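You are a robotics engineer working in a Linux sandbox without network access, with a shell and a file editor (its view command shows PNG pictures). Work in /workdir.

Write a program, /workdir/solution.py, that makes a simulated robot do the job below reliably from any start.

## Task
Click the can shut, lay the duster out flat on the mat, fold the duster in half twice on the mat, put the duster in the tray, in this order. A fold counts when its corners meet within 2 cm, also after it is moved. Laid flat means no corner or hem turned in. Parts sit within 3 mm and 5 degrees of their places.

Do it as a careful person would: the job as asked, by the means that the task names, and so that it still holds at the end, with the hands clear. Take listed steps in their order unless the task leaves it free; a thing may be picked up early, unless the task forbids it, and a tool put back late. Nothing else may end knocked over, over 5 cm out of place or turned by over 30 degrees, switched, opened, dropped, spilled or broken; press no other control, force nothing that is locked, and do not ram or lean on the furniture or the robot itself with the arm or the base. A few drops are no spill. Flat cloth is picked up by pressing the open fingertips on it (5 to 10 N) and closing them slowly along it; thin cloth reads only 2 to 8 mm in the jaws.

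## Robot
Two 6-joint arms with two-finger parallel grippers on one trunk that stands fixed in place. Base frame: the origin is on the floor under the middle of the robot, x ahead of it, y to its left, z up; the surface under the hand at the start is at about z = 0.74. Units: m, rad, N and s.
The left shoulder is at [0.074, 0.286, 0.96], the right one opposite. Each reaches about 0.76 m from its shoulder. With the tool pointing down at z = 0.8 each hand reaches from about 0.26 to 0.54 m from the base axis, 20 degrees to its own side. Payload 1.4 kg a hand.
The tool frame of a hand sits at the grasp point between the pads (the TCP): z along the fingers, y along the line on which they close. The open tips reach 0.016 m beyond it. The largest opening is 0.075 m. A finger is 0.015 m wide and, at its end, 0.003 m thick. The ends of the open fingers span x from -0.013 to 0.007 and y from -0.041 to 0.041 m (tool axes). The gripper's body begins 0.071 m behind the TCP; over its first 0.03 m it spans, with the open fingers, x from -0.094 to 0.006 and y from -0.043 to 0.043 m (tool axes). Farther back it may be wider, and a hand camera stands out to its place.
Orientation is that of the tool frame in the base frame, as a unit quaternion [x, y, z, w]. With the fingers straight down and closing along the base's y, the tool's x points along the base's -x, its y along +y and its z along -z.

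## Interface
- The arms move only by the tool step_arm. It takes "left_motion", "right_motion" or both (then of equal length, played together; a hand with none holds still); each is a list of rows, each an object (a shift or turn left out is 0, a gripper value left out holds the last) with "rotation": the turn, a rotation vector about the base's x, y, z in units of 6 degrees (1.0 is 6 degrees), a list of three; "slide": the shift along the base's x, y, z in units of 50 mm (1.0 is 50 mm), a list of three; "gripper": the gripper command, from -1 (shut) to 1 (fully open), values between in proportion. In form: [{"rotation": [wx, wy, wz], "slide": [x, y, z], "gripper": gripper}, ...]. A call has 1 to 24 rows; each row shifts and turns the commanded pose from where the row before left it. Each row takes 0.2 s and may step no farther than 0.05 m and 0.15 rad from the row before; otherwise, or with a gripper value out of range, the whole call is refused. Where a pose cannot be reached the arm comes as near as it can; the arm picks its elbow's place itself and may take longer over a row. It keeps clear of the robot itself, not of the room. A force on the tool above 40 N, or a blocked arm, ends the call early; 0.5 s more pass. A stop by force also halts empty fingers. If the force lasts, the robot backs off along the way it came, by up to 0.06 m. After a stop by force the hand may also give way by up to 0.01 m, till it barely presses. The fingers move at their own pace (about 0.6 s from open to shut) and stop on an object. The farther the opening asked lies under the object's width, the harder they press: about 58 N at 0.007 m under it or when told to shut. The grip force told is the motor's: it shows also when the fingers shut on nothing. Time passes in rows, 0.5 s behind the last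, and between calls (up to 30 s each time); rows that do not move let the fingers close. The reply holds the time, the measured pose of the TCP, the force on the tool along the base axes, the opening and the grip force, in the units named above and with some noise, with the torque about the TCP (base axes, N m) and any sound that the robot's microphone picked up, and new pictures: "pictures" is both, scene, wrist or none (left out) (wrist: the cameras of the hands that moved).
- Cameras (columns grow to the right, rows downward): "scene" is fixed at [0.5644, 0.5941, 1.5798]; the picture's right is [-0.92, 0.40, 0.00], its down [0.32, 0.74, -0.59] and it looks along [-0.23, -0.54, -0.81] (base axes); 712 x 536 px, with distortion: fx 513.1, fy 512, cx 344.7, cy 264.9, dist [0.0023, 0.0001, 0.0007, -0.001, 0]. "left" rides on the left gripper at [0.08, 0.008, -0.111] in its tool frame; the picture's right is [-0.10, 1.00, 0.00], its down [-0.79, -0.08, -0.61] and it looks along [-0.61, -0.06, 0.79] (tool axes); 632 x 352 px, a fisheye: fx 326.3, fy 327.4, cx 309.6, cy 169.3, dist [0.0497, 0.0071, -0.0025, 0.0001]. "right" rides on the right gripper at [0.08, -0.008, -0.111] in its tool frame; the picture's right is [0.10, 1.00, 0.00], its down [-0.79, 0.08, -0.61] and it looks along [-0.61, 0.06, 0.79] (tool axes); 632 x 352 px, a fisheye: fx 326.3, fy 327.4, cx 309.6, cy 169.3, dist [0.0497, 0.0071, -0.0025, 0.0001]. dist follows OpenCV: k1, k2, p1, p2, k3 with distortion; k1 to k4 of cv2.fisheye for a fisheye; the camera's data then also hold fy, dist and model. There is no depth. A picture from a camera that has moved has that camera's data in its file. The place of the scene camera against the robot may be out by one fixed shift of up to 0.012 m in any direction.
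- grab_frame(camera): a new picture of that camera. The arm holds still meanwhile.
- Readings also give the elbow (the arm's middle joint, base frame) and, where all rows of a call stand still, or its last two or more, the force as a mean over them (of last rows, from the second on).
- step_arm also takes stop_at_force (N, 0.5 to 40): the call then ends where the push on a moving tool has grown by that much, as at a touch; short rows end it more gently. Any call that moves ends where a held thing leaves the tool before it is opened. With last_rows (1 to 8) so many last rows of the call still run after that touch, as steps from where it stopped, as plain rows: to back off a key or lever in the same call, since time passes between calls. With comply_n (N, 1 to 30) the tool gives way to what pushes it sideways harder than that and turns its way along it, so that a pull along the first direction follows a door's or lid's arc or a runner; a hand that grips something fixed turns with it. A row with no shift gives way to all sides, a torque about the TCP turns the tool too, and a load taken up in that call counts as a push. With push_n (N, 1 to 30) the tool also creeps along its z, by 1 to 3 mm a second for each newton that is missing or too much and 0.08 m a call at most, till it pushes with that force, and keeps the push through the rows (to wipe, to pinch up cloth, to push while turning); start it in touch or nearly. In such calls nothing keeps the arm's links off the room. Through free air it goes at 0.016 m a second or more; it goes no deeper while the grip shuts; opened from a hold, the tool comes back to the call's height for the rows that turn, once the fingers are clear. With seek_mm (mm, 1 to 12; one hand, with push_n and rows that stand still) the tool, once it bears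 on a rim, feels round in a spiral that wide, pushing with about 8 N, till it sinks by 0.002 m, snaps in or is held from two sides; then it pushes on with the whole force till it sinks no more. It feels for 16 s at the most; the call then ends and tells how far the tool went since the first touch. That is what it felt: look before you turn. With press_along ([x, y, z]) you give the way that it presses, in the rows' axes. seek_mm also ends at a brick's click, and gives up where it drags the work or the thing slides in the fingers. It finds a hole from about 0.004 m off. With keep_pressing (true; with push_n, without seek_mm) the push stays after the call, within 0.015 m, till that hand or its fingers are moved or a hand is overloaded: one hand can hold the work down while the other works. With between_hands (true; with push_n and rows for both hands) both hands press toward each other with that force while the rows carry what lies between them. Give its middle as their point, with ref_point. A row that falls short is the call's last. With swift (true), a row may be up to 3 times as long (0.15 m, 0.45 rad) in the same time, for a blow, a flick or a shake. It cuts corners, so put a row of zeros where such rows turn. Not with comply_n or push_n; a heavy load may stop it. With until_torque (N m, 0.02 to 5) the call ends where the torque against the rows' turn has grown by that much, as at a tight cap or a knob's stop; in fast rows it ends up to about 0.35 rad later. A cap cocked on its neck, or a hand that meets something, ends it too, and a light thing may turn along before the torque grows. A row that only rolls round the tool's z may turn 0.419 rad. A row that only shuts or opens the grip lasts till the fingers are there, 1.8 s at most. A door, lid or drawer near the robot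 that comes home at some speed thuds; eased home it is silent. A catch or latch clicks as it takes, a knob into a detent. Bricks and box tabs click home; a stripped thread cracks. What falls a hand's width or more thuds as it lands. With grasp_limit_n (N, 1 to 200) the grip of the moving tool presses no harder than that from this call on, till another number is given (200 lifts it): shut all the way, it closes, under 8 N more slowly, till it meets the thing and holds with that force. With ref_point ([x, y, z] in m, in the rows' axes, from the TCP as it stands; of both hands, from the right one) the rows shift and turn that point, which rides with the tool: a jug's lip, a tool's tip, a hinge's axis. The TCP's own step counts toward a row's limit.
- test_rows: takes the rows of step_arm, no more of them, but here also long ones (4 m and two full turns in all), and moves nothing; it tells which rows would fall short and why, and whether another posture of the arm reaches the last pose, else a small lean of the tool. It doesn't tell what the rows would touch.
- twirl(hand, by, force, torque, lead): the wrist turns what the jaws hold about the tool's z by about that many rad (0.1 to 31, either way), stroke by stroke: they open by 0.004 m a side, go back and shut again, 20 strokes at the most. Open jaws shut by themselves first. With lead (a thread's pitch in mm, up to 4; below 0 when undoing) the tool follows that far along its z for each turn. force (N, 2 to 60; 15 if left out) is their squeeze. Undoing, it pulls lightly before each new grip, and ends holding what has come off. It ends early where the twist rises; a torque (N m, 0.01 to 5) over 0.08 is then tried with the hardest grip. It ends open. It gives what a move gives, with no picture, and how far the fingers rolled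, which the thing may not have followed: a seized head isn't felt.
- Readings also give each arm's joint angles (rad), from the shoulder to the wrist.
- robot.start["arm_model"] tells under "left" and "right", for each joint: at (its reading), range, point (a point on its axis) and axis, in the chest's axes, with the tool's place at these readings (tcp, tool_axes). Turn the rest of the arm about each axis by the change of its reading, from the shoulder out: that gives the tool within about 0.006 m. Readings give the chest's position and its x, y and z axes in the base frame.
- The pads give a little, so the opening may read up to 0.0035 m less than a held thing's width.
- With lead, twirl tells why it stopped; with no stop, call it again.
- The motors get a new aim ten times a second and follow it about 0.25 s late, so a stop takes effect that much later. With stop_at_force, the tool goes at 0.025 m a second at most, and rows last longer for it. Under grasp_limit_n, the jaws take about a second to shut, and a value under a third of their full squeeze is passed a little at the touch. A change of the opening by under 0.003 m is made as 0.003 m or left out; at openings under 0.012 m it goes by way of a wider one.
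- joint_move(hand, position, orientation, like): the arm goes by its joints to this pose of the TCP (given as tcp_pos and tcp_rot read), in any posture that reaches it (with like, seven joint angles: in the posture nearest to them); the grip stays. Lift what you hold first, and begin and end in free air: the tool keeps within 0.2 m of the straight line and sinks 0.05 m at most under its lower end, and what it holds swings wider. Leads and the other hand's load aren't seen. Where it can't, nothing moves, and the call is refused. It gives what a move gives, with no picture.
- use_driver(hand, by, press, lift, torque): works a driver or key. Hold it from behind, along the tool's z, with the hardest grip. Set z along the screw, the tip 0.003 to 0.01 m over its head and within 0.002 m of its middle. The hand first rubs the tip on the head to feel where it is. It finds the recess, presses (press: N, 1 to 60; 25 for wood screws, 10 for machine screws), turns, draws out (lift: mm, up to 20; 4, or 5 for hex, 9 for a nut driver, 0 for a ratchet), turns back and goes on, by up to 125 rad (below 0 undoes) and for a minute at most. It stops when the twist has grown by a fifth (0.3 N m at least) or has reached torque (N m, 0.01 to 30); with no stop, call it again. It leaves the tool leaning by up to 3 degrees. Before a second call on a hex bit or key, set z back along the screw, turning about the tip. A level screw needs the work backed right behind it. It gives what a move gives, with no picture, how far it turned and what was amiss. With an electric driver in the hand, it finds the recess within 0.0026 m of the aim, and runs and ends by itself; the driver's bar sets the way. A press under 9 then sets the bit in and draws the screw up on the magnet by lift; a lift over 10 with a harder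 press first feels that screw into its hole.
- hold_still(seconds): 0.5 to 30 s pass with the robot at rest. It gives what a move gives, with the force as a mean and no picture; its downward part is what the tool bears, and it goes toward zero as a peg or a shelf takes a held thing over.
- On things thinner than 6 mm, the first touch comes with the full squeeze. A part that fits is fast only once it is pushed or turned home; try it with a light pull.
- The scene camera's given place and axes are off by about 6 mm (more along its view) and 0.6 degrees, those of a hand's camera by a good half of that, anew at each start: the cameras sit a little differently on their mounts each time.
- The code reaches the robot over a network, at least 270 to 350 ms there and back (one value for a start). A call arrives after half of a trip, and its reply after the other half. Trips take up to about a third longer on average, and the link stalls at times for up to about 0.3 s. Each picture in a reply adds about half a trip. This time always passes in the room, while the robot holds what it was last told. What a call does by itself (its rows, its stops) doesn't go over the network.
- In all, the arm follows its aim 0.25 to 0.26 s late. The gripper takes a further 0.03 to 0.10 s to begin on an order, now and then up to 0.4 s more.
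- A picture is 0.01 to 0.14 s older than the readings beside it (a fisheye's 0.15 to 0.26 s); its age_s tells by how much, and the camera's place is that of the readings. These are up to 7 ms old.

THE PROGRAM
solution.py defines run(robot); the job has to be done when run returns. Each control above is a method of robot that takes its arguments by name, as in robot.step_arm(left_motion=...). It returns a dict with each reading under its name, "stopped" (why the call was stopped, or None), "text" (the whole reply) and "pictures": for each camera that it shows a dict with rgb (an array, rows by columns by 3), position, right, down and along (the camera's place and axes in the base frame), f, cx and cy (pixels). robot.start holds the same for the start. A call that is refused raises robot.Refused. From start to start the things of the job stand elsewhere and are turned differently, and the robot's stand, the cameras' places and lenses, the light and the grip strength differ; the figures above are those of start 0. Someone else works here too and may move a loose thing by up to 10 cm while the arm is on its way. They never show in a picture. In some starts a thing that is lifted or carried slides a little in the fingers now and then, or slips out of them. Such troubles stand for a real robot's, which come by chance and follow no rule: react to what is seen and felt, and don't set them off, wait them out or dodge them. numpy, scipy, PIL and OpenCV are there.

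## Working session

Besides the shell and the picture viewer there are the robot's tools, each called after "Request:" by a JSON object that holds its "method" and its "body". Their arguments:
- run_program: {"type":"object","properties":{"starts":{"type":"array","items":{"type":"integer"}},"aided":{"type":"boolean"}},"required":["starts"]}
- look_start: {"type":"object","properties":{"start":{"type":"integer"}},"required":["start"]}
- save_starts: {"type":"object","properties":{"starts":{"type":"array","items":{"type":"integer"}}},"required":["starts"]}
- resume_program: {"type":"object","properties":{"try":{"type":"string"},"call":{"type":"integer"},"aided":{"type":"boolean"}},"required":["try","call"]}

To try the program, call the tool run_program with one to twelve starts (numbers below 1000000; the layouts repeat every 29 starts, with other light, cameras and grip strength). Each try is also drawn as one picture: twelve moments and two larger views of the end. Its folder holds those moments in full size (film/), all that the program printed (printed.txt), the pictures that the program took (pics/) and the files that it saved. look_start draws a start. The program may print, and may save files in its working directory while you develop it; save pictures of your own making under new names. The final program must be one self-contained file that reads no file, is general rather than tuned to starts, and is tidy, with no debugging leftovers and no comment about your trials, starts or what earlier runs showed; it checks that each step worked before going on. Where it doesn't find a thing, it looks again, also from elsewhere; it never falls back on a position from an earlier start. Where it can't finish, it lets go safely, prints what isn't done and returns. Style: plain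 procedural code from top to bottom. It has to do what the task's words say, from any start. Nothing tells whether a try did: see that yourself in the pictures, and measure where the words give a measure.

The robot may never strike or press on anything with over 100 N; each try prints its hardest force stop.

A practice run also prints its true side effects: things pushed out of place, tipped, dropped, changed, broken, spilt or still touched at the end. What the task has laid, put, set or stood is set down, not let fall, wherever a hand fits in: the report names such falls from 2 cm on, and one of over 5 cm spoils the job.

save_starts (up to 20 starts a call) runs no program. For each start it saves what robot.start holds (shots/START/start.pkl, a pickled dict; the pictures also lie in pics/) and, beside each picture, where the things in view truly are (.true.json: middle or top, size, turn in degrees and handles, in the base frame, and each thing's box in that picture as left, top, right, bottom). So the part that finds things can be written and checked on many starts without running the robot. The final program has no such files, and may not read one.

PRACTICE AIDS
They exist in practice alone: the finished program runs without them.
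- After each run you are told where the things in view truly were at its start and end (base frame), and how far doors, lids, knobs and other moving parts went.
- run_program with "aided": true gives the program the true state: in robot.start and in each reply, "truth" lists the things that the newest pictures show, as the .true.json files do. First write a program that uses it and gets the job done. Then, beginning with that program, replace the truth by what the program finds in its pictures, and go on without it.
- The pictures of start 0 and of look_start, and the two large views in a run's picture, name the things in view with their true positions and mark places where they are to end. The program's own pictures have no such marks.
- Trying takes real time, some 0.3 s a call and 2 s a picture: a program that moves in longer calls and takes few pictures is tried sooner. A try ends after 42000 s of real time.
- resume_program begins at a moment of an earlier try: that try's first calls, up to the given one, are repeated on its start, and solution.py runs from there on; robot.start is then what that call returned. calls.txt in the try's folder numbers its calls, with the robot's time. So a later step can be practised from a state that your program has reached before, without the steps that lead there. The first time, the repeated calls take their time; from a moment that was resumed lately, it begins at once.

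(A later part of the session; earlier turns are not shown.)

Request:
{"method": "run_program", "body": {"starts": [0,1,3,5,8,9,11,14,16,17,21,28], "aided": true}}

```text
start 0: the program ran to its end; ended at 662 s after 289 calls; force stops 0; side effects: none; picture: runs/080_start0/film.png
truly, at the start (base frame, m): wax can middle [0.321, -0.156, 0.759], turned -100.0 degrees; wax can lid middle [0.328, -0.326, 0.746], turned 99.0 degrees; duster middle [0.478, -0.141, 0.76], its own corners [[0.409, -0.117, 0.741], [0.409, -0.22, 0.752], [0.515, -0.112, 0.741], [0.473, -0.033, 0.742]], 24% lying open; mat top [0.41, 0.055, 0.74], turned -90.0 degrees; tray top [0.426, 0.296, 0.744], turned -91.0 degrees; crayon middle [0.321, -0.411, 0.748], turned -20.0 degrees; tray middle [0.426, 0.296, 0.755], turned -91.0 degrees
truly, at the end (base frame, m): wax can middle [0.323, -0.165, 0.759], turned -100.0 degrees; wax can lid middle [0.323, -0.165, 0.777], turned 150.0 degrees; duster middle [0.376, 0.046, 0.745], its own corners [[0.282, -0.062, 0.741], [0.488, -0.035, 0.741], [0.533, 0.168, 0.751], [0.269, 0.192, 0.75]], 76% lying open; mat top [0.41, 0.055, 0.74], turned -90.0 degrees; tray top [0.426, 0.375, 0.744], turned -90.0 degrees; crayon middle [0.321, -0.411, 0.748], turned -20.0 degrees; tray middle [0.426, 0.375, 0.755], turned -90.0 degrees; blue shorts middle [0.425, -0.675, 0.766], its own corners (two of the hem, then the upper outer ends) [[0.453, -0.598, 0.741], [0.461, -0.775, 0.741], [0.42, -0.664, 0.761], [0.45, -0.655, 0.768]], the middle of its top edge [0.465, -0.604, 0.765], 21% lying open

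start 1: the program ran to its end; ended at 688 s after 293 calls; force stops 0; side effects: none; picture: runs/080_start1/film.png
truly, at the start (base frame, m): wax can middle [0.304, -0.135, 0.759], turned 50.0 degrees; wax can lid middle [0.271, -0.26, 0.746], turned -110.0 degrees; duster middle [0.491, -0.223, 0.758], its own corners [[0.411, -0.182, 0.741], [0.413, -0.289, 0.749], [0.54, -0.182, 0.742], [0.506, -0.112, 0.741]], 25% lying open; mat top [0.41, 0.055, 0.74], turned -90.0 degrees; tray top [0.461, 0.342, 0.744], turned -100.0 degrees; crayon middle [0.321, -0.411, 0.748], turned -20.0 degrees; tray middle [0.461, 0.342, 0.755], turned -100.0 degrees
truly, at the end (base frame, m): wax can middle [0.305, -0.166, 0.759], turned 50.0 degrees; wax can lid middle [0.305, -0.166, 0.777], turned -81.0 degrees; duster middle [0.382, 0.076, 0.743], its own corners [[0.251, -0.081, 0.741], [0.542, -0.049, 0.741], [0.503, 0.243, 0.745], [0.234, 0.183, 0.753]], 94% lying open; mat top [0.41, 0.055, 0.74], turned -90.0 degrees; tray top [0.468, 0.376, 0.744], turned -91.0 degrees; crayon middle [0.321, -0.411, 0.748], turned -20.0 degrees; tray middle [0.468, 0.376, 0.755], turned -91.0 degrees; blue shorts middle [0.425, -0.675, 0.766], its own corners (two of the hem, then the upper outer ends) [[0.453, -0.598, 0.741], [0.461, -0.775, 0.741], [0.42, -0.664, 0.761], [0.45, -0.655, 0.768]], the middle of its top edge [0.465, -0.604, 0.765], 21% lying open

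start 3: the program ran to its end; ended at 577 s after 254 calls; force stops 0; side effects: none; picture: runs/080_start3/film.png
truly, at the start (base frame, m): wax can middle [0.362, -0.187, 0.759], turned 17.0 degrees; wax can lid middle [0.356, -0.28, 0.746], turned -136.0 degrees; duster middle [0.559, -0.236, 0.758], its own corners [[0.5, -0.213, 0.741], [0.478, -0.297, 0.766], [0.6, -0.203, 0.744], [0.575, -0.129, 0.743]], 25% lying open; mat top [0.46, 0.005, 0.74], turned -90.0 degrees; tray top [0.404, 0.27, 0.744], turned -84.0 degrees; crayon middle [0.371, -0.461, 0.748], turned -20.0 degrees; tray middle [0.404, 0.27, 0.755], turned -84.0 degrees
truly, at the end (base frame, m): wax can middle [0.367, -0.214, 0.759], turned 17.0 degrees; wax can lid middle [0.367, -0.214, 0.777], turned -122.0 degrees; duster middle [0.413, 0.31, 0.754], its own corners [[0.329, 0.396, 0.751], [0.35, 0.382, 0.761], [0.415, 0.163, 0.746], [0.34, 0.374, 0.745]], 34% lying open; mat top [0.46, 0.005, 0.74], turned -90.0 degrees; tray top [0.415, 0.322, 0.744], turned -89.0 degrees; crayon middle [0.371, -0.461, 0.748], turned -20.0 degrees; tray middle [0.415, 0.322, 0.755], turned -89.0 degrees; blue shorts middle [0.475, -0.725, 0.766], its own corners (two of the hem, then the upper outer ends) [[0.503, -0.648, 0.741], [0.511, -0.825, 0.741], [0.47, -0.714, 0.761], [0.5, -0.705, 0.768]], the middle of its top edge [0.515, -0.654, 0.765], 21% lying open

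start 5: the program ran to its end; ended at 632 s after 286 calls; force stops 0; side effects: none; picture: runs/080_start5/film.png
truly, at the start (base frame, m): wax can middle [0.385, -0.018, 0.759], turned 49.0 degrees; wax can lid middle [0.328, -0.136, 0.746], turned 102.0 degrees; duster middle [0.566, -0.032, 0.761], its own corners [[0.52, 0.029, 0.741], [0.477, -0.042, 0.762], [0.624, -0.02, 0.742], [0.635, 0.037, 0.754]], 22% lying open; mat top [0.46, 0.205, 0.74], turned -90.0 degrees; tray top [0.529, 0.399, 0.744], turned -69.0 degrees; crayon middle [0.371, -0.261, 0.748], turned -20.0 degrees; tray middle [0.529, 0.399, 0.755], turned -69.0 degrees
truly, at the end (base frame, m): wax can middle [0.385, -0.017, 0.759], turned 49.0 degrees; wax can lid middle [0.385, -0.017, 0.777], turned 118.0 degrees; duster middle [0.419, 0.21, 0.744], its own corners [[0.565, 0.344, 0.741], [0.283, 0.341, 0.743], [0.279, 0.079, 0.759], [0.527, 0.16, 0.761]], 76% lying open; mat top [0.46, 0.205, 0.74], turned -90.0 degrees; tray top [0.501, 0.52, 0.744], turned -91.0 degrees; crayon middle [0.371, -0.261, 0.748], turned -20.0 degrees; blue shorts middle [0.475, -0.525, 0.766], its own corners (two of the hem, then the upper outer ends) [[0.503, -0.448, 0.741], [0.511, -0.625, 0.741], [0.47, -0.514, 0.761], [0.5, -0.505, 0.768]], the middle of its top edge [0.515, -0.454, 0.765], 21% lying open; tray middle [0.501, 0.52, 0.755], turned -91.0 degrees

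start 8: the program ran to its end; ended at 519 s after 240 calls; force stops 0; side effects: none; picture: runs/080_start8/film.png
truly, at the start (base frame, m): wax can middle [0.249, -0.092, 0.759], turned 94.0 degrees; wax can lid middle [0.342, -0.175, 0.746], turned -155.0 degrees; duster middle [0.476, -0.07, 0.758], its own corners [[0.427, -0.064, 0.741], [0.396, -0.138, 0.756], [0.512, -0.035, 0.741], [0.474, 0.038, 0.743]], 24% lying open; mat top [0.41, 0.155, 0.74], turned -90.0 degrees; tray top [0.421, 0.405, 0.744], turned -70.0 degrees; crayon middle [0.321, -0.311, 0.748], turned -20.0 degrees; tray middle [0.421, 0.405, 0.755], turned -70.0 degrees
truly, at the end (base frame, m): wax can middle [0.249, -0.093, 0.759], turned 94.0 degrees; wax can lid middle [0.249, -0.093, 0.777], turned -144.0 degrees; duster middle [0.413, 0.419, 0.754], its own corners [[0.312, 0.33, 0.741], [0.349, 0.541, 0.745], [0.368, 0.539, 0.753], [0.345, 0.301, 0.741]], 40% lying open; mat top [0.41, 0.155, 0.74], turned -90.0 degrees; tray top [0.419, 0.475, 0.744], turned -90.0 degrees; crayon middle [0.321, -0.311, 0.748], turned -20.0 degrees; tray middle [0.419, 0.475, 0.755], turned -90.0 degrees; blue shorts middle [0.425, -0.575, 0.766], its own corners (two of the hem, then the upper outer ends) [[0.453, -0.498, 0.741], [0.461, -0.675, 0.741], [0.42, -0.564, 0.761], [0.45, -0.555, 0.768]], the middle of its top edge [0.465, -0.504, 0.765], 21% lying open

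start 9: the program ran to its end; ended at 740 s after 287 calls; force stops 0; side effects: none; picture: runs/080_start9/film.png
truly, at the start (base frame, m): wax can middle [0.284, -0.077, 0.759], turned -150.0 degrees; wax can lid middle [0.306, -0.19, 0.746], turned 112.0 degrees; duster middle [0.526, -0.128, 0.76], its own corners [[0.459, -0.054, 0.741], [0.436, -0.139, 0.758], [0.61, -0.126, 0.741], [0.548, -0.051, 0.741]], 24% lying open; mat top [0.41, 0.155, 0.74], turned -90.0 degrees; tray top [0.449, 0.41, 0.744], turned -73.0 degrees; crayon middle [0.321, -0.311, 0.748], turned -20.0 degrees; tray middle [0.449, 0.41, 0.755], turned -73.0 degrees
truly, at the end (base frame, m): wax can middle [0.284, -0.076, 0.759], turned -150.0 degrees; wax can lid middle [0.284, -0.076, 0.777], turned 128.0 degrees; duster middle [0.402, 0.146, 0.745], its own corners [[0.364, 0.024, 0.757], [0.34, 0.287, 0.746], [0.34, 0.295, 0.752], [0.335, 0.037, 0.75]], 48% lying open; mat top [0.41, 0.155, 0.74], turned -90.0 degrees; tray top [0.442, 0.472, 0.744], turned -90.0 degrees; crayon middle [0.321, -0.311, 0.748], turned -20.0 degrees; tray middle [0.442, 0.472, 0.755], turned -90.0 degrees; blue shorts middle [0.425, -0.575, 0.766], its own corners (two of the hem, then the upper outer ends) [[0.453, -0.498, 0.741], [0.461, -0.675, 0.741], [0.42, -0.564, 0.761], [0.45, -0.555, 0.768]], the middle of its top edge [0.465, -0.504, 0.765], 21% lying open

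start 11: the program ran to its end; ended at 642 s after 260 calls; force stops 0; side effects: none; picture: runs/080_start11/film.png
truly, at the start (base frame, m): wax can middle [0.387, -0.15, 0.759], turned 86.0 degrees; wax can lid middle [0.495, -0.271, 0.746], turned -38.0 degrees; duster middle [0.513, -0.088, 0.757], its own corners [[0.421, -0.098, 0.741], [0.456, -0.155, 0.756], [0.541, -0.003, 0.741], [0.478, -0.008, 0.741]], 22% lying open; mat top [0.46, 0.105, 0.74], turned -90.0 degrees; tray top [0.502, 0.306, 0.744], turned -107.0 degrees; crayon middle [0.371, -0.361, 0.748], turned -20.0 degrees; blue shorts middle [0.475, -0.625, 0.766], its own corners (two of the hem, then the upper outer ends) [[0.503, -0.548, 0.741], [0.511, -0.725, 0.741], [0.47, -0.614, 0.761], [0.5, -0.605, 0.768]], the middle of its top edge [0.515, -0.554, 0.765], 21% lying open; tray middle [0.502, 0.306, 0.755], turned -107.0 degrees
truly, at the end (base frame, m): wax can middle [0.387, -0.149, 0.759], turned 86.0 degrees; wax can lid middle [0.387, -0.149, 0.777], turned -18.0 degrees; duster middle [0.429, 0.096, 0.743], its own corners [[0.564, -0.059, 0.744], [0.303, -0.023, 0.741], [0.281, 0.239, 0.745], [0.577, 0.238, 0.741]], 94% lying open; mat top [0.46, 0.105, 0.74], turned -90.0 degrees; tray top [0.506, 0.425, 0.744], turned -90.0 degrees; crayon middle [0.371, -0.361, 0.748], turned -20.0 degrees; tray middle [0.506, 0.425, 0.755], turned -90.0 degrees; blue shorts middle [0.475, -0.625, 0.766], its own corners (two of the hem, then the upper outer ends) [[0.503, -0.548, 0.741], [0.511, -0.725, 0.741], [0.47, -0.614, 0.761], [0.5, -0.605, 0.768]], the middle of its top edge [0.515, -0.554, 0.765], 21% lying open

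start 14: the program ran to its end; ended at 615 s after 255 calls; force stops 0; side effects: none; picture: runs/080_start14/film.png
truly, at the start (base frame, m): wax can middle [0.288, -0.114, 0.759], turned -30.0 degrees; wax can lid middle [0.381, -0.11, 0.746], turned -24.0 degrees; duster middle [0.557, -0.148, 0.761], its own corners [[0.466, -0.124, 0.741], [0.483, -0.217, 0.752], [0.633, -0.094, 0.741], [0.585, -0.048, 0.758]], 22% lying open; mat top [0.46, 0.105, 0.74], turned -90.0 degrees; tray top [0.396, 0.301, 0.744], turned -91.0 degrees; crayon middle [0.371, -0.361, 0.748], turned -20.0 degrees; tray middle [0.396, 0.301, 0.755], turned -91.0 degrees
truly, at the end (base frame, m): wax can middle [0.316, -0.117, 0.759], turned -33.0 degrees; wax can lid middle [0.316, -0.117, 0.777], turned 22.0 degrees; duster middle [0.43, 0.102, 0.742], its own corners [[0.279, -0.033, 0.749], [0.565, -0.046, 0.753], [0.582, 0.246, 0.741], [0.289, 0.235, 0.741]], 96% lying open; mat top [0.46, 0.105, 0.74], turned -90.0 degrees; tray top [0.409, 0.427, 0.744], turned -90.0 degrees; crayon middle [0.371, -0.361, 0.748], turned -20.0 degrees; tray middle [0.409, 0.427, 0.755], turned -90.0 degrees; blue shorts middle [0.475, -0.625, 0.766], its own corners (two of the hem, then the upper outer ends) [[0.503, -0.548, 0.741], [0.511, -0.725, 0.741], [0.47, -0.614, 0.761], [0.5, -0.605, 0.768]], the middle of its top edge [0.515, -0.554, 0.765], 21% lying open

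start 16: the program ran to its end; ended at 729 s after 342 calls; force stops 0; side effects: none; picture: runs/080_start16/film.png
truly, at the start (base frame, m): wax can middle [0.38, -0.133, 0.759], turned 4.0 degrees; wax can lid middle [0.343, -0.285, 0.746], turned 61.0 degrees; duster middle [0.525, -0.232, 0.756], its own corners [[0.46, -0.195, 0.741], [0.428, -0.286, 0.751], [0.578, -0.216, 0.741], [0.534, -0.131, 0.741]], 29% lying open; mat top [0.46, 0.055, 0.74], turned -90.0 degrees; tray top [0.555, 0.282, 0.744], turned -115.0 degrees; crayon middle [0.371, -0.411, 0.748], turned -20.0 degrees; tray middle [0.555, 0.282, 0.755], turned -115.0 degrees
truly, at the end (base frame, m): wax can middle [0.382, -0.163, 0.759], turned 5.0 degrees; wax can lid middle [0.382, -0.163, 0.777], turned 71.0 degrees; duster middle [0.601, 0.054, 0.754], its own corners [[0.576, -0.001, 0.765], [0.615, 0.026, 0.742], [0.544, 0.088, 0.75], [0.569, 0.045, 0.741]], 26% lying open; mat top [0.46, 0.055, 0.74], turned -90.0 degrees; tray top [0.507, 0.373, 0.744], turned -91.0 degrees; crayon middle [0.371, -0.411, 0.748], turned -20.0 degrees; tray middle [0.507, 0.373, 0.755], turned -91.0 degrees; blue shorts middle [0.475, -0.675, 0.766], its own corners (two of the hem, then the upper outer ends) [[0.503, -0.598, 0.741], [0.511, -0.775, 0.741], [0.47, -0.664, 0.761], [0.5, -0.655, 0.768]], the middle of its top edge [0.515, -0.604, 0.765], 21% lying open

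start 17: the program ran to its end; ended at 589 s after 248 calls; force stops 0; side effects: none; picture: runs/080_start17/film.png
truly, at the start (base frame, m): wax can middle [0.312, -0.273, 0.759], turned 80.0 degrees; wax can lid middle [0.384, -0.114, 0.746], turned -31.0 degrees; duster middle [0.521, -0.217, 0.758], its own corners [[0.472, -0.187, 0.741], [0.432, -0.268, 0.751], [0.586, -0.185, 0.741], [0.559, -0.109, 0.742]], 24% lying open; mat top [0.46, 0.105, 0.74], turned -90.0 degrees; tray top [0.554, 0.325, 0.744], turned -73.0 degrees; crayon middle [0.371, -0.361, 0.748], turned -20.0 degrees; tray middle [0.554, 0.325, 0.755], turned -73.0 degrees
truly, at the end (base frame, m): wax can middle [0.31, -0.272, 0.759], turned 81.0 degrees; wax can lid middle [0.31, -0.272, 0.777], turned -53.0 degrees; duster middle [0.378, 0.088, 0.743], its own corners [[0.34, 0.234, 0.744], [0.291, -0.045, 0.742], [0.26, -0.026, 0.748], [0.355, 0.25, 0.741]], 52% lying open; mat top [0.46, 0.105, 0.74], turned -90.0 degrees; tray top [0.501, 0.417, 0.744], turned -91.0 degrees; crayon middle [0.371, -0.361, 0.748], turned -20.0 degrees; tray middle [0.501, 0.417, 0.755], turned -91.0 degrees; blue shorts middle [0.475, -0.625, 0.766], its own corners (two of the hem, then the upper outer ends) [[0.503, -0.548, 0.741], [0.511, -0.725, 0.741], [0.47, -0.614, 0.761], [0.5, -0.605, 0.768]], the middle of its top edge [0.515, -0.554, 0.765], 21% lying open

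start 21: the program ran to its end; ended at 518 s after 222 calls; force stops 1, the hardest at 66 N; side effects: none; picture: runs/080_start21/film.png
truly, at the start (base frame, m): wax can middle [0.376, -0.226, 0.759], turned 168.0 degrees; wax can lid middle [0.322, -0.085, 0.746], turned -122.0 degrees; duster middle [0.544, -0.151, 0.762], its own corners [[0.505, -0.119, 0.741], [0.457, -0.181, 0.756], [0.578, -0.111, 0.757], [0.607, -0.052, 0.745]], 21% lying open; mat top [0.41, 0.155, 0.74], turned -90.0 degrees; tray top [0.441, 0.404, 0.744], turned -129.0 degrees; crayon middle [0.321, -0.311, 0.748], turned -20.0 degrees; blue shorts middle [0.425, -0.575, 0.766], its own corners (two of the hem, then the upper outer ends) [[0.453, -0.498, 0.741], [0.461, -0.675, 0.741], [0.42, -0.564, 0.761], [0.45, -0.555, 0.768]], the middle of its top edge [0.465, -0.504, 0.765], 21% lying open; tray middle [0.441, 0.404, 0.755], turned -129.0 degrees
truly, at the end (base frame, m): wax can middle [0.376, -0.226, 0.759], turned 168.0 degrees; wax can lid middle [0.376, -0.226, 0.777], turned -159.0 degrees; duster middle [0.433, 0.419, 0.752], its own corners [[0.349, 0.322, 0.742], [0.361, 0.55, 0.75], [0.355, 0.517, 0.755], [0.351, 0.317, 0.741]], 42% lying open; mat top [0.41, 0.155, 0.74], turned -90.0 degrees; tray top [0.442, 0.479, 0.744], turned -90.0 degrees; crayon middle [0.321, -0.311, 0.748], turned -20.0 degrees; tray middle [0.442, 0.479, 0.755], turned -90.0 degrees; blue shorts middle [0.425, -0.575, 0.766], its own corners (two of the hem, then the upper outer ends) [[0.453, -0.498, 0.741], [0.461, -0.675, 0.741], [0.42, -0.564, 0.761], [0.45, -0.555, 0.768]], the middle of its top edge [0.465, -0.504, 0.765], 21% lying open

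start 28: the program ran to its end; ended at 676 s after 305 calls; force stops 0; side effects: none; picture: runs/080_start28/film.png
truly, at the start (base frame, m): wax can middle [0.283, -0.196, 0.759], turned -30.0 degrees; wax can lid middle [0.217, -0.286, 0.746], turned 5.0 degrees; duster middle [0.441, -0.258, 0.759], its own corners [[0.388, -0.242, 0.741], [0.371, -0.327, 0.752], [0.492, -0.225, 0.742], [0.449, -0.146, 0.744]], 24% lying open; mat top [0.36, 0.005, 0.74], turned -90.0 degrees; tray top [0.429, 0.245, 0.744], turned -64.0 degrees; crayon middle [0.271, -0.461, 0.748], turned -20.0 degrees; tray middle [0.429, 0.245, 0.755], turned -64.0 degrees
truly, at the end (base frame, m): wax can middle [0.289, -0.217, 0.759], turned -30.0 degrees; wax can lid middle [0.289, -0.217, 0.777], turned 44.0 degrees; duster middle [0.403, 0.005, 0.742], its own corners [[0.539, 0.155, 0.742], [0.259, 0.145, 0.741], [0.264, -0.141, 0.754], [0.551, -0.138, 0.741]], 96% lying open; mat top [0.36, 0.005, 0.74], turned -90.0 degrees; tray top [0.43, 0.319, 0.744], turned -89.0 degrees; crayon middle [0.271, -0.461, 0.748], turned -20.0 degrees; tray middle [0.43, 0.319, 0.755], turned -89.0 degrees; blue shorts middle [0.375, -0.725, 0.766], its own corners (two of the hem, then the upper outer ends) [[0.403, -0.648, 0.741], [0.411, -0.825, 0.741], [0.37, -0.714, 0.761], [0.4, -0.705, 0.768]], the middle of its top edge [0.415, -0.654, 0.765], 21% lying open
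```

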